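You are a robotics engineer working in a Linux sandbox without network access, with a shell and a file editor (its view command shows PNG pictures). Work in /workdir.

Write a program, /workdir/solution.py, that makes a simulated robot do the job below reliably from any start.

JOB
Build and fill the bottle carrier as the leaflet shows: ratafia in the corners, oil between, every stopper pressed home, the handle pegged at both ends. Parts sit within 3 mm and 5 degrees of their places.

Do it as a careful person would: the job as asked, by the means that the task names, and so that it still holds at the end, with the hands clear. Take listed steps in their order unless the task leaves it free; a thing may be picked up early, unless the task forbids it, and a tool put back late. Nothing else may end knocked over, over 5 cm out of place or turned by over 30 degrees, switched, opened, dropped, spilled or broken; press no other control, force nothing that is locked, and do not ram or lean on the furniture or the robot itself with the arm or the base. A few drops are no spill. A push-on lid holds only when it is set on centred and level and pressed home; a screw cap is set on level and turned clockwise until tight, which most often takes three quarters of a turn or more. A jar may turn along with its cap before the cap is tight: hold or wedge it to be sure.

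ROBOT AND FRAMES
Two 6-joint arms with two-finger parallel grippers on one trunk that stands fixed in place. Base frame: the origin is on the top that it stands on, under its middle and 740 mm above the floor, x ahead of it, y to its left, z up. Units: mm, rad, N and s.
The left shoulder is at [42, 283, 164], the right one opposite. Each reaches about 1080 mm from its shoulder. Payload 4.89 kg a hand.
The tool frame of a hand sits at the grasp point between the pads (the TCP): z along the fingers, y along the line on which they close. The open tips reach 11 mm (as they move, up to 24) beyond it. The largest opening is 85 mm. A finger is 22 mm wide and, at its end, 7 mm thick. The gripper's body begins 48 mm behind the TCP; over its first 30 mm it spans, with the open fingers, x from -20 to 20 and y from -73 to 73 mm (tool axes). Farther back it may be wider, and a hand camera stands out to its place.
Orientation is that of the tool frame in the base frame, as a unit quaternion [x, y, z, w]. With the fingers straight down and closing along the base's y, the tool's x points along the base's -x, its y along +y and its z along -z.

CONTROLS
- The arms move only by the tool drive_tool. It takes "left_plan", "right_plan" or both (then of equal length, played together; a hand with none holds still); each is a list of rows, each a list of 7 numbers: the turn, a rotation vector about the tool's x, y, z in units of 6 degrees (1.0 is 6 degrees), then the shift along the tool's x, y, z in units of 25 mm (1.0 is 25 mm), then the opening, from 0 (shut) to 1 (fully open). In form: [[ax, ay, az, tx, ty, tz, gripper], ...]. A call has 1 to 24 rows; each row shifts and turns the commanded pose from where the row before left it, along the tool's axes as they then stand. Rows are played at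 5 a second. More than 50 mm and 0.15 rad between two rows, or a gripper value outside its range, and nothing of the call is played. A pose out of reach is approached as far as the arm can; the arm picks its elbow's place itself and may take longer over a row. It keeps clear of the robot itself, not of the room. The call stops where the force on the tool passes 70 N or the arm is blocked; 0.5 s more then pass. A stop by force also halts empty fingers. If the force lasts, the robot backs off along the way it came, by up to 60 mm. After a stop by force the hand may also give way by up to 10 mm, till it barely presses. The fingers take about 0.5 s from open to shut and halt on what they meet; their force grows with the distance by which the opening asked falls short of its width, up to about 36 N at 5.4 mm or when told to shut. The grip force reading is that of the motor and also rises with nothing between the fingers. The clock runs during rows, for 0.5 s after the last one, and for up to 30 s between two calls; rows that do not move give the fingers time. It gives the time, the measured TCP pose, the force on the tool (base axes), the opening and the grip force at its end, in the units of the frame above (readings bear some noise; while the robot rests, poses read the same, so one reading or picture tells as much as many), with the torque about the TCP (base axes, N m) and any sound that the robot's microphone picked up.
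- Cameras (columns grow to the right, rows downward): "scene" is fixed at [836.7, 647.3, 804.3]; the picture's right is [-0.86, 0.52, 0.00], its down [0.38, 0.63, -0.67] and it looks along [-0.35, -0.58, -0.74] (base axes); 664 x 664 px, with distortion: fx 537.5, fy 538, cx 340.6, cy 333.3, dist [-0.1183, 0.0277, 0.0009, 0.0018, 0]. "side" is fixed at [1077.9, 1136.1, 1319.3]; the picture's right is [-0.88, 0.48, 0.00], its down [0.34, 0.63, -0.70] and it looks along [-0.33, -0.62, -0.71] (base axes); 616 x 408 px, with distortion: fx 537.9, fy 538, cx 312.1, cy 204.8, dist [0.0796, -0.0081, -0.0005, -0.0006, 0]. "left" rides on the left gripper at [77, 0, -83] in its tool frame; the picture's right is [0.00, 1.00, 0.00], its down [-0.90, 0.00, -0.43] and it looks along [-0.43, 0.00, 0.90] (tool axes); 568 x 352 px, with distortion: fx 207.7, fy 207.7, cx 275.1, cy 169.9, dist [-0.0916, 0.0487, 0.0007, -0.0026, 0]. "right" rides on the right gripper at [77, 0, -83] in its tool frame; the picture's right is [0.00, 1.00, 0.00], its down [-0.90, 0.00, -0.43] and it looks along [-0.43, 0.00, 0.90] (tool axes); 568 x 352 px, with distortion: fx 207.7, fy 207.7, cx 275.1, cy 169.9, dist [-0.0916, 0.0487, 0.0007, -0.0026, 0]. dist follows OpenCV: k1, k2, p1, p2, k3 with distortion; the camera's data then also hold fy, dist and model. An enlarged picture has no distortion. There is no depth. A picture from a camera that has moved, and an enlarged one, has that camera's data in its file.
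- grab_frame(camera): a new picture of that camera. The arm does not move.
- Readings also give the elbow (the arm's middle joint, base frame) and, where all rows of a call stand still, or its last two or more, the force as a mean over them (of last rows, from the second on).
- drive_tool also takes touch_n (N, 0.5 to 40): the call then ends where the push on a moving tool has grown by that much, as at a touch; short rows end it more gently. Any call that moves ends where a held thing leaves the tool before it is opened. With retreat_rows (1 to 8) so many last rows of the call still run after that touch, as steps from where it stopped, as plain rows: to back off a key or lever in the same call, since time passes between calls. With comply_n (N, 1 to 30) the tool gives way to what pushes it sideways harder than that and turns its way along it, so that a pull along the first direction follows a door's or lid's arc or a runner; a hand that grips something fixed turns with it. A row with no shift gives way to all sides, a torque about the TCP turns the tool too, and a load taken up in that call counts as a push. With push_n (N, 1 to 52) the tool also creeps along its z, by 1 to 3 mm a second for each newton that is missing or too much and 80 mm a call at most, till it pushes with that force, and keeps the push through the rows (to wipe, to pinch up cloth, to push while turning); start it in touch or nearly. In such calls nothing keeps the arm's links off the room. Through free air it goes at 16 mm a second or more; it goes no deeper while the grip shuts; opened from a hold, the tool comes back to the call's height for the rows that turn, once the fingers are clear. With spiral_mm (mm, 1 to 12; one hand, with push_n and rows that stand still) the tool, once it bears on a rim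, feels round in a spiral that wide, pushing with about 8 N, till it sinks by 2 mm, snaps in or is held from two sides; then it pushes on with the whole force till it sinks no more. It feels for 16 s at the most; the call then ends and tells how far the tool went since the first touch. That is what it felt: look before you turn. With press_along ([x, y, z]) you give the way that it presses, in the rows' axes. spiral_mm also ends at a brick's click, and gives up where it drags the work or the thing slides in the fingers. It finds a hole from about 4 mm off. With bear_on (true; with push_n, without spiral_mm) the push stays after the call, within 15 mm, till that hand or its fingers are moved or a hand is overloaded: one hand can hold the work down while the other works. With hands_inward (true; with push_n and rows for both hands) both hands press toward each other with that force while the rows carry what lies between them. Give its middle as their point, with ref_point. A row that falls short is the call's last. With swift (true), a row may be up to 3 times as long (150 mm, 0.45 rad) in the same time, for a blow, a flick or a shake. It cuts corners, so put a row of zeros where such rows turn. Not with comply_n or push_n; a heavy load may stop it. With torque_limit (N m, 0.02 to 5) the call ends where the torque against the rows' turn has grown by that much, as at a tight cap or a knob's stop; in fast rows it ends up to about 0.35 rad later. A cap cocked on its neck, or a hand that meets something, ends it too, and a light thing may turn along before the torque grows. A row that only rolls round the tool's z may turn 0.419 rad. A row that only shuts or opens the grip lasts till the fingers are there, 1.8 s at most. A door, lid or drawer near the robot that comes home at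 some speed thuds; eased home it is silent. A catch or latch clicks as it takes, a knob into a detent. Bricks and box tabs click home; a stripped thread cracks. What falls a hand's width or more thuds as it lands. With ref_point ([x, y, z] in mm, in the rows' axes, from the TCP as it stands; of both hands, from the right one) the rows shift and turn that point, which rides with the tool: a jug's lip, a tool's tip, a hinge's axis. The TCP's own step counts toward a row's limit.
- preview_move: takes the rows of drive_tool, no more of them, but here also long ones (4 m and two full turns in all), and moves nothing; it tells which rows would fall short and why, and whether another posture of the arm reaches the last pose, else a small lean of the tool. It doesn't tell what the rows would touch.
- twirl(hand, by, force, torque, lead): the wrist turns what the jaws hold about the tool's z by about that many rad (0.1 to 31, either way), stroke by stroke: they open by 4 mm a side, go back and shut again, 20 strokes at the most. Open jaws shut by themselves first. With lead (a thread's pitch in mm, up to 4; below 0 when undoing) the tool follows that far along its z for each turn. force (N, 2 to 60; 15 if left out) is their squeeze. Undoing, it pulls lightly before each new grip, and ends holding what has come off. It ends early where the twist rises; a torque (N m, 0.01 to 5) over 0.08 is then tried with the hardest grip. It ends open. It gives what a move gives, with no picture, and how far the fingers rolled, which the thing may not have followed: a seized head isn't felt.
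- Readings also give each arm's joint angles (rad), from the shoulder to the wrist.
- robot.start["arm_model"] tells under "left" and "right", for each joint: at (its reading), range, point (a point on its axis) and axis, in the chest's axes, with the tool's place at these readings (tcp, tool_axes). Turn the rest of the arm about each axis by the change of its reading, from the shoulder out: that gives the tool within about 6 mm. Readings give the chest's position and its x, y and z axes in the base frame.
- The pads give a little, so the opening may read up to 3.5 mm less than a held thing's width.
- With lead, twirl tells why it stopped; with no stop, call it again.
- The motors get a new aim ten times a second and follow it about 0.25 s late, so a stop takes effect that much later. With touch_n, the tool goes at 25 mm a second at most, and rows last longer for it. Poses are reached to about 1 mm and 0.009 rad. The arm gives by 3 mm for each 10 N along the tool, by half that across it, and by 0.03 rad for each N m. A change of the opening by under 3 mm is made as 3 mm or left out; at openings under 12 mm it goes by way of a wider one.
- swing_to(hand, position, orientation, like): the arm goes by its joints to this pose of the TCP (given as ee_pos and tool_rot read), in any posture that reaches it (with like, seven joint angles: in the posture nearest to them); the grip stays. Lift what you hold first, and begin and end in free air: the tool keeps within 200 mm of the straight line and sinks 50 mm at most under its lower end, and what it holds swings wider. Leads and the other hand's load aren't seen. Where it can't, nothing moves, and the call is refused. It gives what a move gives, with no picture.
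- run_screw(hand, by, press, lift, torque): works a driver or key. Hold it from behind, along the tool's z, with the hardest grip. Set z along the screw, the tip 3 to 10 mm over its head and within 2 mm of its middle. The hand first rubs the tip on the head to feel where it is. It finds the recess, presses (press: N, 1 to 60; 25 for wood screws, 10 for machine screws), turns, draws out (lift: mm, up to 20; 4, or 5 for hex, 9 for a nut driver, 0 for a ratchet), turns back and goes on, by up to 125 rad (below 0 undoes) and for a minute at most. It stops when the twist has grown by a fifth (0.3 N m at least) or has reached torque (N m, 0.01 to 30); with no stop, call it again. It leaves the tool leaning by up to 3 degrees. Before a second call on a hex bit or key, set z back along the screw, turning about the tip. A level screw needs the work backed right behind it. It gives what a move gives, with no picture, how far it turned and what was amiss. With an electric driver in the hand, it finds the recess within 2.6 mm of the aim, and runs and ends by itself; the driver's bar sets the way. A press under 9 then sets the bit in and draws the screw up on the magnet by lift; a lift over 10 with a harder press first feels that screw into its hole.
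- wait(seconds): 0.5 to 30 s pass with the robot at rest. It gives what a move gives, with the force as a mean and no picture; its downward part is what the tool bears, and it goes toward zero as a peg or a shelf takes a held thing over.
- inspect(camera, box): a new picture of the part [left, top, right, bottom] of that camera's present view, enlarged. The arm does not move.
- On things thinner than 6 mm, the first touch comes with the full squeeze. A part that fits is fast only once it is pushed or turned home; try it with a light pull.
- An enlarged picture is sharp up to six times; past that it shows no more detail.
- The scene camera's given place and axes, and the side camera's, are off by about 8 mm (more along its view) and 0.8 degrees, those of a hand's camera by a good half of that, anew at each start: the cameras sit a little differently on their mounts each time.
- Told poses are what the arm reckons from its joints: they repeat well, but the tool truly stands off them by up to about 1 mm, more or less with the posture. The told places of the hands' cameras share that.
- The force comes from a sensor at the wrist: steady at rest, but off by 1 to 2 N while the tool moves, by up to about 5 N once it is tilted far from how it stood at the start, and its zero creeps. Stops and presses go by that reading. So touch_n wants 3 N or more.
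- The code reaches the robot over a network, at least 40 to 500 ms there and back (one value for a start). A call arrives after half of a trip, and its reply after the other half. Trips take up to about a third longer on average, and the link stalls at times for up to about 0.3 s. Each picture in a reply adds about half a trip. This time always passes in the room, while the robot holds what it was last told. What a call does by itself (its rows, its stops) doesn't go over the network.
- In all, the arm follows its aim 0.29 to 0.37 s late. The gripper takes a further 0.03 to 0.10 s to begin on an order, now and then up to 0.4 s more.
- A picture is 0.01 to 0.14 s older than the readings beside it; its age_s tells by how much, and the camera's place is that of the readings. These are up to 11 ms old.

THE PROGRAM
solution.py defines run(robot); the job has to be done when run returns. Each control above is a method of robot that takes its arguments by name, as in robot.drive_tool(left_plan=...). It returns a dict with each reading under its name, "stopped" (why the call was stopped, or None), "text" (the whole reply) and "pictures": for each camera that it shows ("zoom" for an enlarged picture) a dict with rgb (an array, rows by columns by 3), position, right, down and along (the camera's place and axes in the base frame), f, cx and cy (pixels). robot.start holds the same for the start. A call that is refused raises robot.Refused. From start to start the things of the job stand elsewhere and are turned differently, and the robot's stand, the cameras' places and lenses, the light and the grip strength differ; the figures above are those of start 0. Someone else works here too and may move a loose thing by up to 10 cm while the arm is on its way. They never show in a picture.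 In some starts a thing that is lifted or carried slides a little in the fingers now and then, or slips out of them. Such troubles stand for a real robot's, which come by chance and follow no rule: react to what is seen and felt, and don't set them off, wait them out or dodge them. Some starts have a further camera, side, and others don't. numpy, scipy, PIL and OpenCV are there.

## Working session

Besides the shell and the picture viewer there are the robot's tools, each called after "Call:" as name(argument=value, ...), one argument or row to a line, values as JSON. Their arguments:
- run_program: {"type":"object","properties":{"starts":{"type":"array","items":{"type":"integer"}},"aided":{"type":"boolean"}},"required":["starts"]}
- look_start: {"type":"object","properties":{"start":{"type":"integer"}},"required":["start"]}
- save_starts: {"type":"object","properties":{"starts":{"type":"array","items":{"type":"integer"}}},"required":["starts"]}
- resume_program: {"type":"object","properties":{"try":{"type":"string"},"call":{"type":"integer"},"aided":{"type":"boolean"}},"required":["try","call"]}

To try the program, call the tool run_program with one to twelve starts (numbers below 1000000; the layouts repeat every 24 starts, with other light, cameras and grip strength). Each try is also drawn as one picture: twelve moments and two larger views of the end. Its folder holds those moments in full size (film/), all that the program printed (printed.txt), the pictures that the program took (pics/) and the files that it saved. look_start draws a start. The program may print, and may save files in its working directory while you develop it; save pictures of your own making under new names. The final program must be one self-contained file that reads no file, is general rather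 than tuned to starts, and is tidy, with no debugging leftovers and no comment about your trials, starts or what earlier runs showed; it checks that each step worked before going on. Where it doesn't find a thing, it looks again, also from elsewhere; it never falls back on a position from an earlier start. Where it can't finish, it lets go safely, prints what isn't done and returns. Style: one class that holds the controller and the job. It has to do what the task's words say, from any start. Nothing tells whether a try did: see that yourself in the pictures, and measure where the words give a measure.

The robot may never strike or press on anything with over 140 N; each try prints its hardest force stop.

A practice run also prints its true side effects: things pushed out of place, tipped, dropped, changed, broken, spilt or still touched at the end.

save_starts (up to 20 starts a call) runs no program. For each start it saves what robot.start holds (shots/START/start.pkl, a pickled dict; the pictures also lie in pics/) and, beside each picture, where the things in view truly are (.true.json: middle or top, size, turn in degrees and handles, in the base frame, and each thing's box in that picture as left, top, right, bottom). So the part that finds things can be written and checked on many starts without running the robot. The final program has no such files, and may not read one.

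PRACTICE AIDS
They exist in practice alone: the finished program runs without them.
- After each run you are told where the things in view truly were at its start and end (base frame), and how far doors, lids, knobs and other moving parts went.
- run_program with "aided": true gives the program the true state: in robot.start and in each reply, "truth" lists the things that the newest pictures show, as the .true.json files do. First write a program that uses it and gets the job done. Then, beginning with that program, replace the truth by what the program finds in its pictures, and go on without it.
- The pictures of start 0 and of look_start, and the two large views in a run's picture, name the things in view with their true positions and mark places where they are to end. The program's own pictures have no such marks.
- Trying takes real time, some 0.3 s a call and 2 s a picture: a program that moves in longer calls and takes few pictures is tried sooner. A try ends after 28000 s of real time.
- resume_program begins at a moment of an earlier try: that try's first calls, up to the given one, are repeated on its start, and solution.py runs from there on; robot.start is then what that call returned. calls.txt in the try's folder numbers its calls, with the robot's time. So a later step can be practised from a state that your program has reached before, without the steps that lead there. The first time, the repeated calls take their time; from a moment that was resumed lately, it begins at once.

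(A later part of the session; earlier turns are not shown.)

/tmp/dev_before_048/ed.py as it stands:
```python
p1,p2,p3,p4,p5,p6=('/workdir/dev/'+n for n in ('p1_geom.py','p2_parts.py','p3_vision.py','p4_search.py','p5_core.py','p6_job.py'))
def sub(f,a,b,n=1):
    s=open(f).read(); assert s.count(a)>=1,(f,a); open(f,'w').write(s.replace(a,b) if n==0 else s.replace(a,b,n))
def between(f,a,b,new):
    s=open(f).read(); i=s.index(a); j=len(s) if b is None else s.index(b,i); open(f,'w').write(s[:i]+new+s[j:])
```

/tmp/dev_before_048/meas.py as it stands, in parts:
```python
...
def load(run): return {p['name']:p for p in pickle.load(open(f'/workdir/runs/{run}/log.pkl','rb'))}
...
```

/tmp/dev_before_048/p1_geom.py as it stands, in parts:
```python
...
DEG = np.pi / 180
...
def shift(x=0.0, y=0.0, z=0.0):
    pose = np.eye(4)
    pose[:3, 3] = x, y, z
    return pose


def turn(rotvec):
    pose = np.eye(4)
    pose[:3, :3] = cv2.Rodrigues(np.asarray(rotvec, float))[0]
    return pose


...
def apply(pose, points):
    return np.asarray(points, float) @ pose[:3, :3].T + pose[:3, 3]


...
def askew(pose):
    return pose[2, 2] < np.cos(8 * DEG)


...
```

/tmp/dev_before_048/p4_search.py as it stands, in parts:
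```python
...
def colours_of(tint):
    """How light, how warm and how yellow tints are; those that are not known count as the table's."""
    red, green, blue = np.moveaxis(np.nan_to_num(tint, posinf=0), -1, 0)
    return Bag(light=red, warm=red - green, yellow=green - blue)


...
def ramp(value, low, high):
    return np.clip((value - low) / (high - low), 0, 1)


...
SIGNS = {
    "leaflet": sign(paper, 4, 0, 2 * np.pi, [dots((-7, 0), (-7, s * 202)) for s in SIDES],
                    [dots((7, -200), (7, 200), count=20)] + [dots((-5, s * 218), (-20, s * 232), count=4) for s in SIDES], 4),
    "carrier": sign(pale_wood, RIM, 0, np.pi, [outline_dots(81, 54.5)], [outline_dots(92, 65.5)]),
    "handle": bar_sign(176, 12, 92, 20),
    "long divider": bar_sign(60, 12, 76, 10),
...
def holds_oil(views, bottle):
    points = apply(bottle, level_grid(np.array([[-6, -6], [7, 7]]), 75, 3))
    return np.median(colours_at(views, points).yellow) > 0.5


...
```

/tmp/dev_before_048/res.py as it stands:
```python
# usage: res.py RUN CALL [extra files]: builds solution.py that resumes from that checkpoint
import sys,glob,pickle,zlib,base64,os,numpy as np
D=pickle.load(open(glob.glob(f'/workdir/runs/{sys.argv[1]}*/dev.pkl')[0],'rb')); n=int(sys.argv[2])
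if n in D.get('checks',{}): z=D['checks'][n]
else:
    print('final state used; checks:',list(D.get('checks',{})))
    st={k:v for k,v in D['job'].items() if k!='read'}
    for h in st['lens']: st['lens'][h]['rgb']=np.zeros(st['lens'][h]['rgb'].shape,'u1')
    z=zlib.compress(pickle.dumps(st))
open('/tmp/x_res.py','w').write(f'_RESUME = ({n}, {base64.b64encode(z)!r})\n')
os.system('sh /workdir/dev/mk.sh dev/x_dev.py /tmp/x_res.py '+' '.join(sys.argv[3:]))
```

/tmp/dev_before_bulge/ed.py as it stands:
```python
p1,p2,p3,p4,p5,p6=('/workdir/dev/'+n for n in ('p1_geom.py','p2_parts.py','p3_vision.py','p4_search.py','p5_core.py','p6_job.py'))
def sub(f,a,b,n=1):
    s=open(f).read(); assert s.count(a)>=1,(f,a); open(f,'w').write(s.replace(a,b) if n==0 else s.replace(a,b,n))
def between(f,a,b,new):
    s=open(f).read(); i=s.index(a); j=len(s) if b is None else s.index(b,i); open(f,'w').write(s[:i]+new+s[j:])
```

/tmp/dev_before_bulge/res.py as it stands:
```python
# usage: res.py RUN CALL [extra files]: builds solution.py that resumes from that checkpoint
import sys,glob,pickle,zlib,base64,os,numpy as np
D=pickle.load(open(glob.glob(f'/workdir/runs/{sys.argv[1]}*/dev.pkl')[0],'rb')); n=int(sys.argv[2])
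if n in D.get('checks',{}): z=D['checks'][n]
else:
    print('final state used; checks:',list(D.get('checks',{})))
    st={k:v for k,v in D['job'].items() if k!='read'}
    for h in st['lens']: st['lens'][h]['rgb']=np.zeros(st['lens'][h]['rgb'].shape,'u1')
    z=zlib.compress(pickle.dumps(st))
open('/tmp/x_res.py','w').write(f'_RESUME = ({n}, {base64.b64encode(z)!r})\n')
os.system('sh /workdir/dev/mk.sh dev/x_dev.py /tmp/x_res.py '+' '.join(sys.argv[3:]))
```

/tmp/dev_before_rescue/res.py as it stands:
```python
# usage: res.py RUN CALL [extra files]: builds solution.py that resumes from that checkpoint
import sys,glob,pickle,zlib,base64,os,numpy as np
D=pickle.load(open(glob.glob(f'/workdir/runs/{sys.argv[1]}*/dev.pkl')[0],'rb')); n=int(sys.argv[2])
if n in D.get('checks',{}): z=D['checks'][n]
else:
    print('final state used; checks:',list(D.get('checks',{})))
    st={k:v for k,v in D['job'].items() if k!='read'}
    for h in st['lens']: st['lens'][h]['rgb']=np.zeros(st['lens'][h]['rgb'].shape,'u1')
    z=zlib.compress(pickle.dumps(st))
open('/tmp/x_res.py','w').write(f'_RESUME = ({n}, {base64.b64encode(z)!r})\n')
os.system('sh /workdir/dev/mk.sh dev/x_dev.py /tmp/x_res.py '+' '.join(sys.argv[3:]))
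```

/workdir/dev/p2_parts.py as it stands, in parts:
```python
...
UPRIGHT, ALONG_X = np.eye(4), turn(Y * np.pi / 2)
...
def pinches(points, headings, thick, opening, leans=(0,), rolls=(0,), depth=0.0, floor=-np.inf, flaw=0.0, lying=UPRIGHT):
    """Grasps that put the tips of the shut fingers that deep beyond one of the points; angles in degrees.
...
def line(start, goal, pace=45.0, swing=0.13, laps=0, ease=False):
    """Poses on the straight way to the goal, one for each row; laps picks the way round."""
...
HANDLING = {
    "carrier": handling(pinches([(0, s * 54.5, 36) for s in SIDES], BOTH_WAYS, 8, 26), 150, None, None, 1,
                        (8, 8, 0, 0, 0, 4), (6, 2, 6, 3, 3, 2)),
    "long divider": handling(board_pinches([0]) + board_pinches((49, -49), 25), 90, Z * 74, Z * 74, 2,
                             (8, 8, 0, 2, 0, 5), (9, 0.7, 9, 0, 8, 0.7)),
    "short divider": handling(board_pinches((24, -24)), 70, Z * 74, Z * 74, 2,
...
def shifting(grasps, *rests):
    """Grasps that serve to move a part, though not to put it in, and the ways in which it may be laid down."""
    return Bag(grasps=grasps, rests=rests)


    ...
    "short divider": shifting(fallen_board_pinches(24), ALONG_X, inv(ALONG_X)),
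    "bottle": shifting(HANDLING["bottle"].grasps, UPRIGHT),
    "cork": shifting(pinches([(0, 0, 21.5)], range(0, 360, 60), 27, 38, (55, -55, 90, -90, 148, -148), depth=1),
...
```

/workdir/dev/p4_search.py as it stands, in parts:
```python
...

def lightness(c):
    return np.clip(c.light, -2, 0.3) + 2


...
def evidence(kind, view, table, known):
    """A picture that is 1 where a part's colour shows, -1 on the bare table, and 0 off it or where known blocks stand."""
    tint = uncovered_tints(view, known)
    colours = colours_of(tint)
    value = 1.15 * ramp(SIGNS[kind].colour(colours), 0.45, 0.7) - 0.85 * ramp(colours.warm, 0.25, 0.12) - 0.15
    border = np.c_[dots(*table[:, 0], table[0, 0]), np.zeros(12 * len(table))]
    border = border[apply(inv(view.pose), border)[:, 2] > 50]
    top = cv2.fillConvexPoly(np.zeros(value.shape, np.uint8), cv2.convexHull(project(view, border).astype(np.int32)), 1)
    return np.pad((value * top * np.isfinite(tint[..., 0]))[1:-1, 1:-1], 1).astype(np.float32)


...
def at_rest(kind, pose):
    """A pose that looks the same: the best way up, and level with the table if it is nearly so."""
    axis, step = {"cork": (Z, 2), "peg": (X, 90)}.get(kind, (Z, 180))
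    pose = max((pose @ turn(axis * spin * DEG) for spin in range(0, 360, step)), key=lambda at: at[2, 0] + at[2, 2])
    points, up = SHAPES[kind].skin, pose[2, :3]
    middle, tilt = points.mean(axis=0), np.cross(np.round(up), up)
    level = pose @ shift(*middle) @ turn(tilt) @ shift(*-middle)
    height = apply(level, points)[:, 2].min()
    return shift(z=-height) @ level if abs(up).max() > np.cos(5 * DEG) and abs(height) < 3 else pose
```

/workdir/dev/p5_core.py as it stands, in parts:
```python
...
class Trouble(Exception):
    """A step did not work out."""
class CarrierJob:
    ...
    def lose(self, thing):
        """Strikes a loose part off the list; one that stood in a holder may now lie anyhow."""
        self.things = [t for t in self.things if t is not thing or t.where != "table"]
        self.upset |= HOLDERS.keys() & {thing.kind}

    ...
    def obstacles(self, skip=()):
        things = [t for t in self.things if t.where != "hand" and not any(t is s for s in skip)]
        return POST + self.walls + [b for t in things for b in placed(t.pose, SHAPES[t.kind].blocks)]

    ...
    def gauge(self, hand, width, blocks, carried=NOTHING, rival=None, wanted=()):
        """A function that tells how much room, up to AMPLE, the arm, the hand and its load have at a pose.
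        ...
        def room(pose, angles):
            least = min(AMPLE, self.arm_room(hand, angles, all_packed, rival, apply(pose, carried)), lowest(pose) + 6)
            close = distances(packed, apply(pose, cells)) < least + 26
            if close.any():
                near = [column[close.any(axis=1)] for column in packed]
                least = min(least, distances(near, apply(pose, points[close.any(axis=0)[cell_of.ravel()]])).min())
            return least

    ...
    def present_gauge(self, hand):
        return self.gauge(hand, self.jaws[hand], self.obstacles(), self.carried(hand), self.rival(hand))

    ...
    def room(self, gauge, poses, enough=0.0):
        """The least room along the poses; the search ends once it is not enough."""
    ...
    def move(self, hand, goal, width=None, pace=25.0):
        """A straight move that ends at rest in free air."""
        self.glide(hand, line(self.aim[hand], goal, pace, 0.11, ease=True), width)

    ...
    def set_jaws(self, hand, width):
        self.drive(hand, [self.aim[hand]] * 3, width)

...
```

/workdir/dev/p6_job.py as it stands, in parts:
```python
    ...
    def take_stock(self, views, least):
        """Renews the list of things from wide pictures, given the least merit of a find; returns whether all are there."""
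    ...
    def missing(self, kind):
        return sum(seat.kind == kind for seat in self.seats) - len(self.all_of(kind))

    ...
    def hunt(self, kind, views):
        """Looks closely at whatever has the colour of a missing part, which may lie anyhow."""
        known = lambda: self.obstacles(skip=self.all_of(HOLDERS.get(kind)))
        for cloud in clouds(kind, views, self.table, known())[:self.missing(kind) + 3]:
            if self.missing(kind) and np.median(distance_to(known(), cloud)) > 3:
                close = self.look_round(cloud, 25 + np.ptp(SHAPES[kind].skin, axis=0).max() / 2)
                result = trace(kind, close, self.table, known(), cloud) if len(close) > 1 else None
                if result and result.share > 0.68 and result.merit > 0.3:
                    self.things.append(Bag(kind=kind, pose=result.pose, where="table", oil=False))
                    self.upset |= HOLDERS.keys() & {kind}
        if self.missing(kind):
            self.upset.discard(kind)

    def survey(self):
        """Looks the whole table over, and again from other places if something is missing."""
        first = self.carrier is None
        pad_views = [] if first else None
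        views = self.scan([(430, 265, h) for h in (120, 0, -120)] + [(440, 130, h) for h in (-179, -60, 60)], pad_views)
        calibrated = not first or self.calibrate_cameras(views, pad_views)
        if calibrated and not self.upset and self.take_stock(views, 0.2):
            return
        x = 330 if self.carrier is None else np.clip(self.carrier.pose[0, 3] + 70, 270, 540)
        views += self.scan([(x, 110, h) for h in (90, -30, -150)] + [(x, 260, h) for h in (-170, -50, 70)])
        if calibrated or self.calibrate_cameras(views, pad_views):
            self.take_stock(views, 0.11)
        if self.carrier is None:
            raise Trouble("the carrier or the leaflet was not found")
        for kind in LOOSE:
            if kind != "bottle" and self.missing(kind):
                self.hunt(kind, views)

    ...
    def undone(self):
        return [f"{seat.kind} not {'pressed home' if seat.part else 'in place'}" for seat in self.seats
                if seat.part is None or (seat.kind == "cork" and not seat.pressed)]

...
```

```bash
cd /workdir; python3 - <<'E'
exec(open('/workdir/dev/ed.py').read())
sub(p4,'''def lightness(c):''','''def glass(c):
    return 2.6 * np.maximum(c.warm, c.yellow / 2)


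def lightness(c):''')
sub(p4,'''    colours = colours_of(tint)
    value = 1.15 * ramp(SIGNS[kind].colour(colours), 0.45, 0.7) - 0.85 * ramp(colours.warm, 0.25, 0.12) - 0.15
''','''    colours = colours_of(tint)
    shows = ramp((glass if kind == "bottle" else SIGNS[kind].colour)(colours), 0.45, 0.7)
    value = 1.15 * shows - 0.85 * ramp(colours.warm, 0.25, 0.12) * (1 - shows) - 0.15
''')
sub(p4,'{"cork": (Z, 2), "peg": (X, 90)}','{"cork": (Z, 2), "bottle": (Z, 2), "peg": (X, 90)}')
sub(p6,'''where="table", oil=False))''','''where="table", oil=kind == "bottle" and holds_oil(close, result.pose)))''')
sub(p6,'''            if kind != "bottle" and self.missing(kind):''','''            if self.missing(kind):''')
sub(p6,'self.take_stock(views, 0.11)','self.take_stock(views, 0.11 if first else 0.2)')
sub(p2,'''    "bottle": shifting(HANDLING["bottle"].grasps, UPRIGHT),''','''    "bottle": shifting(HANDLING["bottle"].grasps + pinches([(0, 0, 56)], [0], 44, 62, (-45, -33, -57), depth=10, flaw=20)
                       + pinches([(0, 0, 56)], [180], 44, 62, (45, 33), depth=10, flaw=20), UPRIGHT),''')
E
cat > /tmp/p_drop.py <<'E'
_DROPS = dict(n=0)
_old_pick = CarrierJob.pick
def _pick(s, hold):
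    _old_pick(s, hold)
    t, hand = hold.thing, hold.hand
    if t.kind == 'bottle' and hold.grasp.thick < 30 and not getattr(t, 'again', False) and not askew(t.pose) and _DROPS['n'] in _WHICH and not _DROPS.get(len(s.undone())):
        _DROPS[len(s.undone())] = True
        foot = apply(s.aim[hand] @ t.grip, [0, 0, 0])
        rng = np.random.default_rng(_SEED + _DROPS['n'])
        for a in rng.uniform(0, 6.28, 40):
            goal = shift(*foot) @ turn(np.array([np.cos(a), np.sin(a), 0]) * 33 * DEG) @ shift(*-foot) @ s.aim[hand]
            g = s.present_gauge(hand); g2 = s.gauge(hand, 70, s.obstacles())
            if s.room(g, line(s.aim[hand], goal, 10)) > 3 and s.room(g2, [goal]) > 3: break
        s.move(hand, shift(z=-12) @ goal)
        s.load[hand] = None; t.where = 'table'; s.lose(t)
        s.set_jaws(hand, 70); _DROPS['n'] += 1
        raise Trouble('test drop')
    elif t.kind == 'bottle' and not _DROPS.get(len(s.undone())):
        _DROPS[len(s.undone())] = True; _DROPS['n'] += 1
CarrierJob.pick = _pick
_old_fill = CarrierJob.fill
def _fill(s, seat):
    if seat.kind == 'cork': raise SystemError('end of test')
    _old_fill(s, seat)
CarrierJob.fill = _fill
E
(echo "_WHICH, _SEED = (0, 2, 5), 1"; cat /tmp/p_drop.py) > /tmp/patch.py
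grep -B1 "PICK .* bottle" runs/047_start69/log.txt | head -3; n=$(grep -m1 "PICK .* bottle" runs/047_start69/log.txt | sed 's/.*#\([0-9]*\) .*/\1/'); echo $n; python3 dev/res.py 047_start69 $n /tmp/patch.py
```

```text
 310.4 #117 CHECK
 310.4 #117 PICK right bottle (631.8 -211.4 0.0|0.0 t0.0) heading -0 tilt 0 cpu 58
--
117
2167 solution.py
```

Call:
resume_program(
  try="047_start69",
  call=117,
)

```text
start 69: the program ran to its end; ended at 1283 s after 354 calls; force stops 0; side effects: none; picture: runs/050_start69/film.png
truly, at the start (base frame, mm): wooden bottle carrier middle [470.0, -47.0, 29.0], turned 85.0 degrees; long divider middle [262.0, -260.0, 37.0], turned 100.0 degrees; short divider middle [350.0, -244.0, 37.0], turned 100.0 degrees; short divider middle [306.0, -252.0, 37.0], turned 100.0 degrees; small ratafia bottle middle [522.0, -207.0, 63.0], turned 60.0 degrees; small oil bottle middle [632.0, -212.0, 63.0], turned 12.0 degrees; small ratafia bottle middle [467.0, -433.0, 63.0], turned 64.0 degrees; small ratafia bottle middle [488.0, 120.0, 63.0], turned 80.0 degrees; small oil bottle middle [488.0, 188.0, 63.0], turned 107.0 degrees; small ratafia bottle middle [644.0, 171.0, 63.0], turned 110.0 degrees; carrier handle middle [464.0, 325.0, 100.0], turned -166.0 degrees; handle peg middle [618.0, -123.0, 9.0], turned 139.0 degrees; handle peg middle [619.0, -38.0, 9.0], turned 97.0 degrees; cork stopper middle [414.0, 109.0, 21.0], turned 89.0 degrees; cork stopper middle [415.0, 157.0, 21.0], turned 89.0 degrees; cork stopper middle [416.0, 205.0, 21.0], turned 89.0 degrees
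truly, at the end (base frame, mm): wooden bottle carrier middle [590.0, -307.0, 29.0], turned 65.0 degrees; long divider middle [590.0, -307.0, 31.0], turned -115.0 degrees; short divider middle [579.0, -331.0, 31.0], turned 154.0 degrees; short divider middle [601.0, -282.0, 31.0], turned 155.0 degrees; small ratafia bottle middle [591.0, -366.0, 69.0], turned -108.0 degrees; small oil bottle middle [614.0, -317.0, 69.0], turned 124.0 degrees; small ratafia bottle middle [589.0, -247.0, 69.0], turned 129.0 degrees; small ratafia bottle middle [543.0, -343.0, 69.0], turned 84.0 degrees; small oil bottle middle [567.0, -295.0, 69.0], turned 51.0 degrees; small ratafia bottle middle [637.0, -270.0, 69.0], turned 144.0 degrees; carrier handle middle [464.0, 325.0, 100.0], turned -166.0 degrees; handle peg middle [557.0, -58.0, 9.0], turned -152.0 degrees; handle peg middle [619.0, -38.0, 9.0], turned 97.0 degrees; cork stopper middle [414.0, 109.0, 21.0], turned 89.0 degrees; cork stopper middle [415.0, 157.0, 21.0], turned 89.0 degrees; cork stopper middle [416.0, 205.0, 21.0], turned 89.0 degrees
Trouble: test drop
Trouble: test drop
py", line 2040, in work
    while not self.attempt(self.lift_hands, self.survey, self.build):
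              ~~~~~~~~~~~~^^^^^^^^^^^^^^^^^^^^^^^^^^^^^^^^^^^^^^^^^^
  File "solution.py", line 2031, in attempt
    step()
    ~~~~^^
  File "solution.py", line 2018, in build
    self.fill(seat)
    ~~~~~~~~~^^^^^^
  File "solution.py", line 2165, in _fill
    if seat.kind == 'cork': raise SystemError('end of test')
                            ^^^^^^^^^^^^^^^^^^^^^^^^^^^^^^^^
SystemError: end of test
```

```bash
cd /workdir; ls; ls dev; ls runs | tail -20; wc -l dev/p[1-7]_*.py; cat dev/mk.sh; grep -E "PRINT|PICK|SETDOWN|STOCK|TRACE|EXTRA|SPIRAL|WHY|leant" runs/050_start69/log.txt | cut -c1-220 | head -100
```

```text
__pycache__
dev
pics
runs
shots
solution.py
start0
ed.py
lay.py
lib.py
meas.py
mk.sh
mont.py
p1_geom.py
p2_parts.py
p3_vision.py
p4_search.py
p5_core.py
p6_job.py
probe_lib.py
res.py
shares.py
show.py
sim.py
worlds.pkl
worlds.py
x_collect.py
x_dev.py
x_drop.py
039_start60
040_start72
041_start4
042_start4
043_start13
044_start87
045_start13
046_start0
046_start13
047_start144
047_start159
047_start66
047_start67
047_start68
047_start69
047_start71
047_start97
048_start159
049_start159
050_start69
   228 dev/p1_geom.py
   306 dev/p2_parts.py
   165 dev/p3_vision.py
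   281 dev/p4_search.py
   398 dev/p5_core.py
   674 dev/p6_job.py
  2052 total
cd /workdir; cat dev/p[1-7]_*.py $@ > solution.py; python3 -m py_compile solution.py && wc -l solution.py
 310.4 #117 PICK right bottle (631.8 -211.4 0.0|0.0 t0.0) heading -0 tilt 0 cpu 5
 354.7 #135 PRINT Trouble: test drop
 430.6 #163 STOCK False leafle(306.9 65.0 0.0|3.0 t0.0) carrie(470.0 -46.9 0.0|85.1 t0.0) handle(464.5 324.2 12.0|13.7 t0.0) cork(413.4 107.6 6.0|0.0 t0.0) cork(414.3 155.5 6.0|0.0 t0.0) cork(365.1 108.3 6.0|0.0 t0.0) co
 504.6 #189 STOCK False leafle(306.8 65.8 0.0|2.9 t0.0) carrie(470.1 -46.7 0.0|85.2 t0.0) handle(463.8 324.3 12.0|13.5 t0.0) cork(413.4 107.6 6.0|0.0 t0.0) cork(414.1 156.0 6.0|0.0 t0.0) cork(366.0 157.0 6.0|0.0 t0.0) co
 549.9 #204 TRACE fit1 bottle [25, 26, 27, 28, 29, 30] cloud 1210 [642.9 -133.8 33.0] -> (648.9 -191.7 22.0|-154.3 t90.0) zz 0.00 sh 0.87 merit 0.67 n 743 low 0.0
 549.9 #204 PICK right carrier (470.1 -46.7 0.0|85.2 t0.0) heading 85 tilt 0 cpu 45
 585.9 #211 SETDOWN right (590.1 -306.7 0.0|65.2 t0.0)
 613.5 #222 PICK left bottle (487.5 187.1 0.0|0.0 t0.0) heading -30 tilt 22 cpu 52
 675.6 #245 PICK right bottle (648.9 -191.7 22.0|-154.3 t90.0) heading -89 tilt 45 cpu 56
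 741.8 #269 PICK right bottle (520.8 -207.1 0.0|0.0 t0.0) heading -0 tilt 0 cpu 65
 783.6 #286 PRINT Trouble: test drop
 859.3 #314 STOCK False leafle(306.7 65.2 0.0|3.0 t0.0) carrie(590.1 -306.6 0.0|64.7 t0.0) handle(464.4 324.3 12.0|13.7 t0.0) cork(413.2 107.8 6.0|0.0 t0.0) cork(415.3 203.6 6.0|0.0 t0.0) cork(414.2 155.6 6.0|0.0 t0.0) c
 933.9 #340 STOCK False leafle(306.7 65.0 0.0|3.0 t0.0) carrie(590.0 -306.7 0.0|64.7 t0.0) handle(464.1 324.2 12.0|13.4 t0.0) cork(413.1 107.8 6.0|0.0 t0.0) cork(415.2 203.9 6.0|0.0 t0.0) cork(365.6 157.1 6.0|0.0 t0.0) c
 983.5 #355 TRACE fit17 bottle [68, 69, 70, 71, 72, 73] cloud 888 [567.3 -157.7 28.5] -> (519.5 -178.2 22.0|140.5 t90.0) zz 0.00 sh 0.81 merit 0.50 n 685 low 0.0
 983.5 #355 PICK right bottle (466.9 -433.4 0.0|0.0 t0.0) heading -30 tilt 0 cpu 110
1051.6 #379 PICK right bottle (643.3 170.4 0.0|0.0 t0.0) heading 30 tilt 0 cpu 118
1112.8 #403 PICK right bottle (487.4 119.2 0.0|0.0 t0.0) heading 30 tilt 0 cpu 124
1174.1 #428 PICK right bottle (519.5 -178.2 22.0|140.5 t90.0) heading 24 tilt 45 cpu 132
1197.1 #435 SETDOWN right (519.5 -178.2 0.0|140.5 t0.0)
1218.5 #443 PICK right bottle (521.3 -179.8 0.0|140.5 t0.0) heading 21 tilt 0 cpu 136
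```

```bash
cd /workdir; grep -vE "^\s*[0-9.]+ #[0-9]+ (CALL|MOVE)" runs/050_start69/log.txt | cut -c1-200 | sed -n 1,140p
```

```text
 310.4 #117 CHECK
 310.4 #117 CHECK
 310.4 #117 PICK right bottle (631.8 -211.4 0.0|0.0 t0.0) heading -0 tilt 0 cpu 5
 321.4 #119   drive right {} w 42 -> 42.0 (491.4 -75.0 126.0|174.8 t0.5) F [0.5 -0.4 -0.8]  
 326.2 #121   fit0 other [0] sh 0.76 n 156 d [-0.1 -0.2 0.0] [0.0 0.0 0.0] (631.7 -211.5 0.0|0.0 t0.0)
 336.2 #126   settle [0.1 0.4 0.1][0.2 0.4 -0.5][-0.4 -0.5 0.7] [0.34 0.05 -0.28] [0.11 -0.00 -0.23]
 338.6 #127   drive right {'touch_n': 6} w None -> 42.0 (632.0 -211.3 123.5|179.8 t0.1) F [0.0 0.2 -0.2]  
 345.7 #131   settle [0.3 -0.1 -0.2][-0.3 0.4 0.2][-0.1 -0.2 0.1] [-0.26 -0.05 -0.58] [0.11 -0.00 -0.23]
 347.5 #132   drive right {} w 0 -> 24.8 (631.4 -211.7 123.6|179.8 t0.1) F [-0.2 -0.1 0.2]  
 349.9 #133 CHECK
 354.7 #135   drive right {} w 70 -> 70.9 (626.9 -145.0 126.6|-179.3 t33.1) F [1.3 1.3 -0.5]  
 354.7 #135 PRINT Trouble: test drop
 354.7 #135 CHECK
 366.6 #138   drive left {} w 85.0 -> 85.2 (429.7 265.4 429.0|-60.1 t0.2) F [0.2 0.3 0.0]  
 371.9 #140   drive left {} w 85.0 -> 85.2 (429.6 265.3 428.6|-179.7 t0.0) F [0.2 0.3 0.3]  
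 377.4 #142   drive left {} w 85.0 -> 85.2 (429.6 265.3 428.8|59.9 t0.4) F [0.0 0.0 0.0]  
 381.3 #144   drive left {} w 85.0 -> 85.2 (439.9 129.7 429.3|1.0 t0.2) F [0.2 0.8 0.2]  
 386.7 #146   drive left {} w 85.0 -> 85.2 (439.8 130.0 429.4|120.1 t0.1) F [0.2 0.5 0.2]  
 392.1 #148   drive left {} w 85.0 -> 85.2 (439.8 130.0 429.6|-120.2 t0.1) F [0.3 0.5 0.1]  
 400.9 #151   drive right {} w 85.0 -> 85.2 (429.7 -264.6 429.1|60.1 t0.3) F [0.1 -0.4 0.0]  
 406.3 #153   drive right {} w 85.0 -> 85.2 (429.8 -264.5 428.9|180.0 t0.2) F [-0.1 -0.6 0.1]  
 411.9 #155   drive right {} w 85.0 -> 85.2 (429.9 -264.3 429.3|-60.3 t0.3) F [0.3 -0.7 0.6]  
 415.8 #157   drive right {} w 85.0 -> 85.2 (439.6 -129.4 429.2|-0.8 t0.3) F [0.5 -1.0 -0.5]  
 421.2 #159   drive right {} w 85.0 -> 85.2 (439.6 -129.7 428.9|-120.1 t0.1) F [-0.2 -0.7 -0.1]  
 426.6 #161   drive right {} w 85.0 -> 85.2 (439.6 -129.7 429.3|119.9 t0.1) F [-0.5 -0.2 -0.6]  
 430.6 #163 STOCK False leafle(306.9 65.0 0.0|3.0 t0.0) carrie(470.0 -46.9 0.0|85.1 t0.0) handle(464.5 324.2 12.0|13.7 t0.0) cork(413.4 107.6 6.0|0.0 t0.0) cork(414.3 155.5 6.0|0.0 t0.0) cork(365.1 10
 442.6 #164   drive left {} w 85.0 -> 85.2 (540.0 110.4 428.6|-90.1 t0.2) F [0.1 0.6 0.6]  
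 448.0 #166   drive left {} w 85.0 -> 85.2 (539.9 110.4 428.8|150.1 t0.1) F [0.0 0.0 0.1]  
 453.5 #168   drive left {} w 85.0 -> 85.2 (540.0 110.4 428.8|30.3 t0.1) F [0.4 0.5 0.4]  
 456.6 #170   drive left {} w 85.0 -> 85.2 (539.4 260.0 429.3|10.0 t0.2) F [0.7 0.2 -0.2]  
 462.1 #172   drive left {} w 85.0 -> 85.2 (539.3 260.0 429.6|129.7 t0.2) F [0.2 0.7 0.1]  
 467.4 #174   drive left {} w 85.0 -> 85.2 (539.3 260.1 429.1|-110.0 t0.2) F [0.3 0.1 -0.1]  
 475.8 #177   drive right {} w 85.0 -> 85.2 (540.1 -109.6 429.6|90.3 t0.3) F [0.2 -1.1 -0.4]  
 481.2 #179   drive right {} w 85.0 -> 85.2 (540.1 -109.8 429.5|-150.1 t0.1) F [0.5 -0.6 -0.2]  
 486.6 #181   drive right {} w 85.0 -> 85.2 (540.2 -109.7 429.3|-30.2 t0.2) F [0.3 0.3 -0.7]  
 489.7 #183   drive right {} w 85.0 -> 85.2 (539.5 -259.8 429.6|-10.1 t0.3) F [1.0 0.2 -0.7]  
 495.1 #185   drive right {} w 85.0 -> 85.2 (539.5 -259.8 429.3|-129.9 t0.1) F [0.1 -0.8 -0.8]  
 500.5 #187   drive right {} w 85.0 -> 85.2 (539.6 -259.9 428.9|110.4 t0.1) F [0.9 0.4 -0.4]  
 504.6 #189 STOCK False leafle(306.8 65.8 0.0|2.9 t0.0) carrie(470.1 -46.7 0.0|85.2 t0.0) handle(463.8 324.3 12.0|13.5 t0.0) cork(413.4 107.6 6.0|0.0 t0.0) cork(414.1 156.0 6.0|0.0 t0.0) cork(366.0 15
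 521.9 #191   drive right {} w 85.0 -> 85.2 (704.6 -94.4 270.9|30.1 t12.1) F [0.2 -0.4 -0.4]  
 526.1 #193   drive right {} w 85.0 -> 85.2 (639.8 -12.0 251.1|90.0 t24.0) F [1.6 -0.4 -1.1]  
 530.1 #195   drive right {} w 85.0 -> 85.2 (535.5 -75.0 251.4|150.1 t23.9) F [-0.4 -0.4 0.1]  
 534.1 #197   drive right {} w 85.0 -> 85.2 (538.1 -196.7 251.1|-149.8 t23.9) F [0.1 -1.0 0.2]  
 538.0 #199   drive right {} w 85.0 -> 85.2 (645.0 -255.7 251.5|-90.1 t24.0) F [0.6 -1.0 -0.4]  
 542.1 #201   drive right {} w 85.0 -> 85.2 (749.7 -192.9 250.2|-30.1 t23.9) F [1.1 0.1 -0.6]  
 549.9 #204 TRACE fit1 bottle [25, 26, 27, 28, 29, 30] cloud 1210 [642.9 -133.8 33.0] -> (648.9 -191.7 22.0|-154.3 t90.0) zz 0.00 sh 0.87 merit 0.67 n 743 low 0.0
 549.9 #204 CHECK
 549.9 #204 CHECK
 549.9 #204 PICK right carrier (470.1 -46.7 0.0|85.2 t0.0) heading 85 tilt 0 cpu 45
 569.8 #205   drive right {} w 26 -> 26.0 (410.5 -255.8 510.6|-179.9 t0.2) F [0.2 0.0 -0.7]  
 575.8 #207   fit2 other [31] sh 0.97 n 444 d [0.5 0.2 0.0] [0.0 0.0 0.0] (470.0 -46.2 0.0|85.2 t0.0)
 579.3 #208   settle  [-0.00 -0.52 0.45] [0.08 -0.08 -0.15]
 581.7 #209   drive right {'touch_n': 6} w None -> 26.0 (524.0 -50.4 60.7|-94.9 t0.1) F [0.0 -0.3 0.8]  
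 581.7 #209   settle  [0.31 -0.35 0.45] [0.08 -0.08 -0.15]
 583.5 #210   drive right {} w 0 -> 8.1 (523.9 -50.4 60.5|-94.9 t0.2) F [0.0 -0.6 0.7]  
 585.9 #211 CHECK
 585.9 #211 SETDOWN right (590.1 -306.7 0.0|65.2 t0.0)
 602.0 #217   settle [-0.1 0.0 0.0][-0.1 -0.1 0.2][-0.1 -0.1 -0.1] [-0.13 0.15 0.70] [-0.02 -0.01 -0.34]
 605.9 #218   drive right {'touch_n': 4} w None -> 8.1 (640.0 -329.6 60.7|-115.3 t0.1) F [0.1 -0.3 -1.7] stopped in row 15 (right hand): TO 
 607.6 #219   drive right {} w 26 -> 26.4 (640.0 -329.7 60.7|-115.3 t0.1) F [0.4 -0.4 0.1]  
 613.5 #222   fit3 other [32] sh 1.00 n 470 d [0.1 0.6 0.0] [0.0 0.0 -0.4] (590.0 -306.4 0.0|64.7 t0.0)
 613.5 #222 CHECK
 613.5 #222 PICK left bottle (487.5 187.1 0.0|0.0 t0.0) heading -30 tilt 22 cpu 52
 626.8 #224   drive left {} w 42 -> 42.0 (410.8 255.7 509.7|180.0 t0.3) F [0.6 0.2 0.3]  
 632.1 #226   fit4 other [33] sh 0.85 n 175 d [-0.2 0.2 0.0] [0.0 0.0 0.0] (487.4 187.3 0.0|0.0 t0.0)
 636.7 #228   settle  [0.43 0.26 0.08] [0.06 -0.06 0.13]
 639.0 #229   drive left {'touch_n': 6} w None -> 42.0 (486.5 187.6 123.7|150.2 t21.9) F [0.7 0.9 0.1]  
 639.0 #229   settle  [0.19 0.22 -0.15] [-0.08 -0.14 0.16]
 640.9 #230   drive left {} w 0 -> 24.4 (486.5 187.7 124.0|150.1 t21.9) F [0.8 1.3 0.6]  
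 643.3 #231 CHECK
 653.6 #234   fit5 other [34] sh 0.98 n 339 d [-0.8 -0.2 0.0] [0.0 0.0 -0.1] (589.9 -307.2 0.0|64.6 t0.0)
 653.6 #235   fit6 other [35] sh 0.88 n 148 d [0.5 -0.1 -0.5] [-0.0 -0.0 0.0] (565.5 -295.8 148.3|-84.9 t0.1)
 653.6 #235   fit7 other [35] sh 0.92 n 154 d [1.7 -0.0 -1.0] [-0.0 0.6 0.0] (565.5 -295.9 147.8|-84.9 t0.6)
 660.9 #237   drive left {'touch_n': 6} w None -> 24.4 (565.6 -295.2 194.3|94.5 t21.8) F [0.8 1.5 -2.2]  
 664.9 #239   settle  [0.21 0.22 -0.44] [0.04 -0.07 -0.22]
 667.1 #240   drive left {'touch_n': 4} w None -> 24.4 (566.5 -293.6 177.4|94.5 t21.8) F [1.0 0.7 -2.1]  
 671.0 #241   drive left {'touch_n': 6} w None -> 24.4 (565.9 -294.0 130.2|94.5 t21.8) F [1.2 1.6 -1.4] stopped in row 14 (left hand): TOU 
 671.0 #241   slide_in True short -0.03
 672.8 #242   drive left {} w 38 -> 37.6 (565.9 -294.0 130.1|94.5 t21.8) F [1.3 1.4 0.1]  
 675.6 #244   fit8 other [36] sh 0.95 n 471 d [0.1 0.1 0.0] [0.0 0.0 0.0] (589.9 -307.0 0.0|64.6 t0.0)
 675.6 #245   fit9 other [37] sh 0.97 n 93 d [0.1 0.1 0.0] [0.0 0.0 0.0] (566.3 -295.0 6.0|0.0 t0.0)
 675.6 #245 CHECK
 675.6 #245 PICK right bottle (648.9 -191.7 22.0|-154.3 t90.0) heading -89 tilt 45 cpu 56
 690.5 #248   drive right {} w 42 -> 42.4 (410.0 -257.0 510.5|179.8 t0.3) F [0.8 -0.7 0.1]  
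 698.2 #251   fit10 other [38] sh 0.70 n 142 d [0.2 -0.9 0.0] [-0.0 0.0 0.4] (647.9 -129.8 22.0|0.4 t0.0)
 701.1 #252   settle  [0.55 0.07 0.71] [0.08 -0.10 -0.11]
 703.5 #253   drive right {'touch_n': 6} w None -> 42.4 (646.6 -69.7 24.9|91.2 t44.9) F [2.4 1.2 0.0]  
 703.5 #253   settle  [0.69 -0.13 0.43] [0.08 -0.10 -0.11]
 705.5 #254   drive right {} w 0 -> 24.1 (646.7 -69.6 25.2|91.1 t44.8) F [3.3 1.1 0.2]  
 707.8 #255 CHECK
 719.8 #258   fit11 other [39] sh 0.97 n 334 d [0.6 -0.3 0.0] [0.0 0.0 0.1] (590.4 -306.6 0.0|64.7 t0.0)
 719.8 #259   fit12 other [40] sh 0.86 n 89 d [-0.6 0.3 2.4] [-0.0 -0.2 -0.0] (613.6 -318.7 152.1|-25.6 t0.5)
 719.8 #259   fit13 other [40] sh 0.53 n 55 d [-0.7 -0.1 -0.8] [0.2 -0.8 0.0] (614.6 -319.0 149.0|-25.6 t0.9)
 727.2 #261   drive right {'touch_n': 6} w None -> 24.1 (616.3 -318.7 190.8|154.4 t45.3) F [2.9 0.3 -3.2]  
 731.2 #263   settle  [-0.06 -0.18 -0.05] [0.06 -0.01 -0.11]
 733.4 #264   drive right {'touch_n': 4} w None -> 24.1 (618.1 -319.1 174.2|154.4 t45.3) F [3.2 0.8 -2.3]  
 737.2 #265   drive right {'touch_n': 6} w None -> 24.1 (617.4 -318.5 128.9|154.4 t45.3) F [2.8 1.0 -3.2] stopped in row 14 (right hand): TO 
 737.2 #265   slide_in True short 2.40
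 739.0 #266   drive right {} w 38 -> 38.4 (617.2 -318.4 128.7|154.4 t45.3) F [2.7 1.0 -1.4]  
 741.8 #268   fit14 other [41] sh 0.80 n 312 d [0.1 0.3 0.0] [0.0 0.0 -0.0] (590.2 -306.4 0.0|64.7 t0.0)
 741.8 #269   fit15 other [42] sh 0.94 n 90 d [-0.5 -0.2 0.0] [0.0 0.0 0.0] (613.5 -316.8 6.0|0.0 t0.0)
 741.8 #269 CHECK
 741.8 #269 PICK right bottle (520.8 -207.1 0.0|0.0 t0.0) heading -0 tilt 0 cpu 65
 751.0 #270   drive right {} w 42 -> 42.4 (617.0 -318.5 199.0|154.4 t45.3) F [2.8 1.0 -1.0]  
 754.6 #272   fit16 other [43] sh 0.83 n 169 d [0.8 0.1 0.0] [0.0 0.0 0.0] (521.6 -207.0 0.0|0.0 t0.0)
 764.7 #277   settle [0.4 -0.0 -0.6][-0.5 -0.2 0.4][-0.3 -0.2 0.4] [0.99 0.26 -0.19] [-0.00 0.23 -0.23]
 767.1 #278   drive right {'touch_n': 6} w None -> 42.4 (521.8 -207.3 123.5|179.8 t0.1) F [1.1 -0.1 -0.1]  
 774.3 #282   settle [0.2 0.3 -0.5][0.4 0.2 0.7][-0.4 -0.5 -0.4] [0.69 0.26 -0.39] [0.00 0.23 0.34]
 776.1 #283   drive right {} w 0 -> 24.8 (522.2 -207.3 123.9|-179.7 t0.2) F [0.1 0.1 0.6]  
 778.5 #284 CHECK
 783.6 #286   drive right {} w 70 -> 70.5 (588.8 -212.5 126.5|-178.6 t33.0) F [2.4 1.1 -0.7]  
 783.6 #286 PRINT Trouble: test drop
 783.6 #286 CHECK
 795.2 #289   drive left {} w 85.0 -> 85.2 (430.0 264.3 429.6|-60.0 t0.3) F [0.7 0.5 0.3]  
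 800.6 #291   drive left {} w 85.0 -> 85.2 (430.1 264.2 429.5|-179.8 t0.2) F [0.2 0.6 0.1]  
 805.9 #293   drive left {} w 85.0 -> 85.2 (430.0 264.1 429.6|59.7 t0.1) F [0.6 0.1 -0.1]  
 809.9 #295   drive left {} w 85.0 -> 85.2 (439.9 129.6 429.5|1.0 t0.4) F [-0.1 0.0 0.2]  
 815.3 #297   drive left {} w 85.0 -> 85.2 (440.0 129.8 429.5|120.0 t0.1) F [0.4 0.1 -0.2]  
 820.7 #299   drive left {} w 85.0 -> 85.2 (440.0 129.9 429.6|-120.2 t0.3) F [0.2 -0.2 0.0]  
 829.6 #302   drive right {} w 85.0 -> 85.2 (430.0 -265.3 429.3|59.8 t0.3) F [0.3 0.0 0.4]  
 835.0 #304   drive right {} w 85.0 -> 85.2 (430.0 -265.3 429.0|180.0 t0.1) F [1.3 0.1 0.1]  
 840.3 #306   drive right {} w 85.0 -> 85.2 (429.9 -265.2 429.3|-60.0 t0.3) F [0.8 -0.2 -0.1]  
 844.4 #308   drive right {} w 85.0 -> 85.2 (440.1 -129.4 429.5|-1.1 t0.2) F [1.1 -0.8 -0.2]  
 849.9 #310   drive right {} w 85.0 -> 85.2 (440.1 -129.6 429.1|-119.7 t0.2) F [0.7 -0.9 0.7]  
 855.3 #312   drive right {} w 85.0 -> 85.2 (440.1 -129.7 428.8|119.8 t0.0) F [1.0 -0.7 0.5]  
 859.3 #314 STOCK False leafle(306.7 65.2 0.0|3.0 t0.0) carrie(590.1 -306.6 0.0|64.7 t0.0) handle(464.4 324.3 12.0|13.7 t0.0) cork(413.2 107.8 6.0|0.0 t0.0) cork(415.3 203.6 6.0|0.0 t0.0) cork(414.2 1
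 871.6 #315   drive left {} w 85.0 -> 85.2 (540.1 110.2 429.9|-90.2 t0.2) F [0.7 0.3 -0.3]  
 877.0 #317   drive left {} w 85.0 -> 85.2 (540.0 110.3 429.7|150.3 t0.2) F [0.6 0.6 0.4]  
 882.4 #319   drive left {} w 85.0 -> 85.2 (540.1 110.3 429.5|29.8 t0.2) F [0.3 0.2 0.1]  
 885.7 #321   drive left {} w 85.0 -> 85.2 (540.0 260.0 429.5|10.0 t0.3) F [0.5 -0.1 0.0]  
 891.1 #323   drive left {} w 85.0 -> 85.2 (540.0 260.1 429.1|130.1 t0.2) F [0.7 0.1 0.1]  
 896.5 #325   drive left {} w 85.0 -> 85.2 (540.1 260.0 429.3|-110.0 t0.2) F [0.1 0.5 0.0]  
 904.9 #328   drive right {} w 85.0 -> 85.2 (539.9 -110.1 430.2|90.0 t0.2) F [-0.1 -0.4 0.6]  
 910.3 #330   drive right {} w 85.0 -> 85.2 (540.2 -110.1 430.0|-150.2 t0.2) F [1.3 -1.0 0.4]  
 915.7 #332   drive right {} w 85.0 -> 85.2 (540.4 -110.0 430.1|-29.9 t0.2) F [0.6 -0.9 0.3]  
 918.9 #334   drive right {} w 85.0 -> 85.2 (540.1 -260.2 429.7|-10.0 t0.3) F [0.9 -0.2 0.2]  
 924.3 #336   drive right {} w 85.0 -> 85.2 (540.2 -260.3 430.2|-129.8 t0.3) F [0.5 -0.1 -0.4]  
 929.7 #338   drive right {} w 85.0 -> 85.2 (539.8 -260.3 429.8|110.2 t0.2) F [0.7 -0.5 0.9]  
 933.9 #340 STOCK False leafle(306.7 65.0 0.0|3.0 t0.0) carrie(590.0 -306.7 0.0|64.7 t0.0) handle(464.1 324.2 12.0|13.4 t0.0) cork(413.1 107.8 6.0|0.0 t0.0) cork(415.2 203.9 6.0|0.0 t0.0) cork(365.6 1
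 955.8 #342   drive right {} w 85.0 -> 85.2 (672.0 -94.8 246.8|29.8 t23.9) F [0.9 0.3 0.0]  
```

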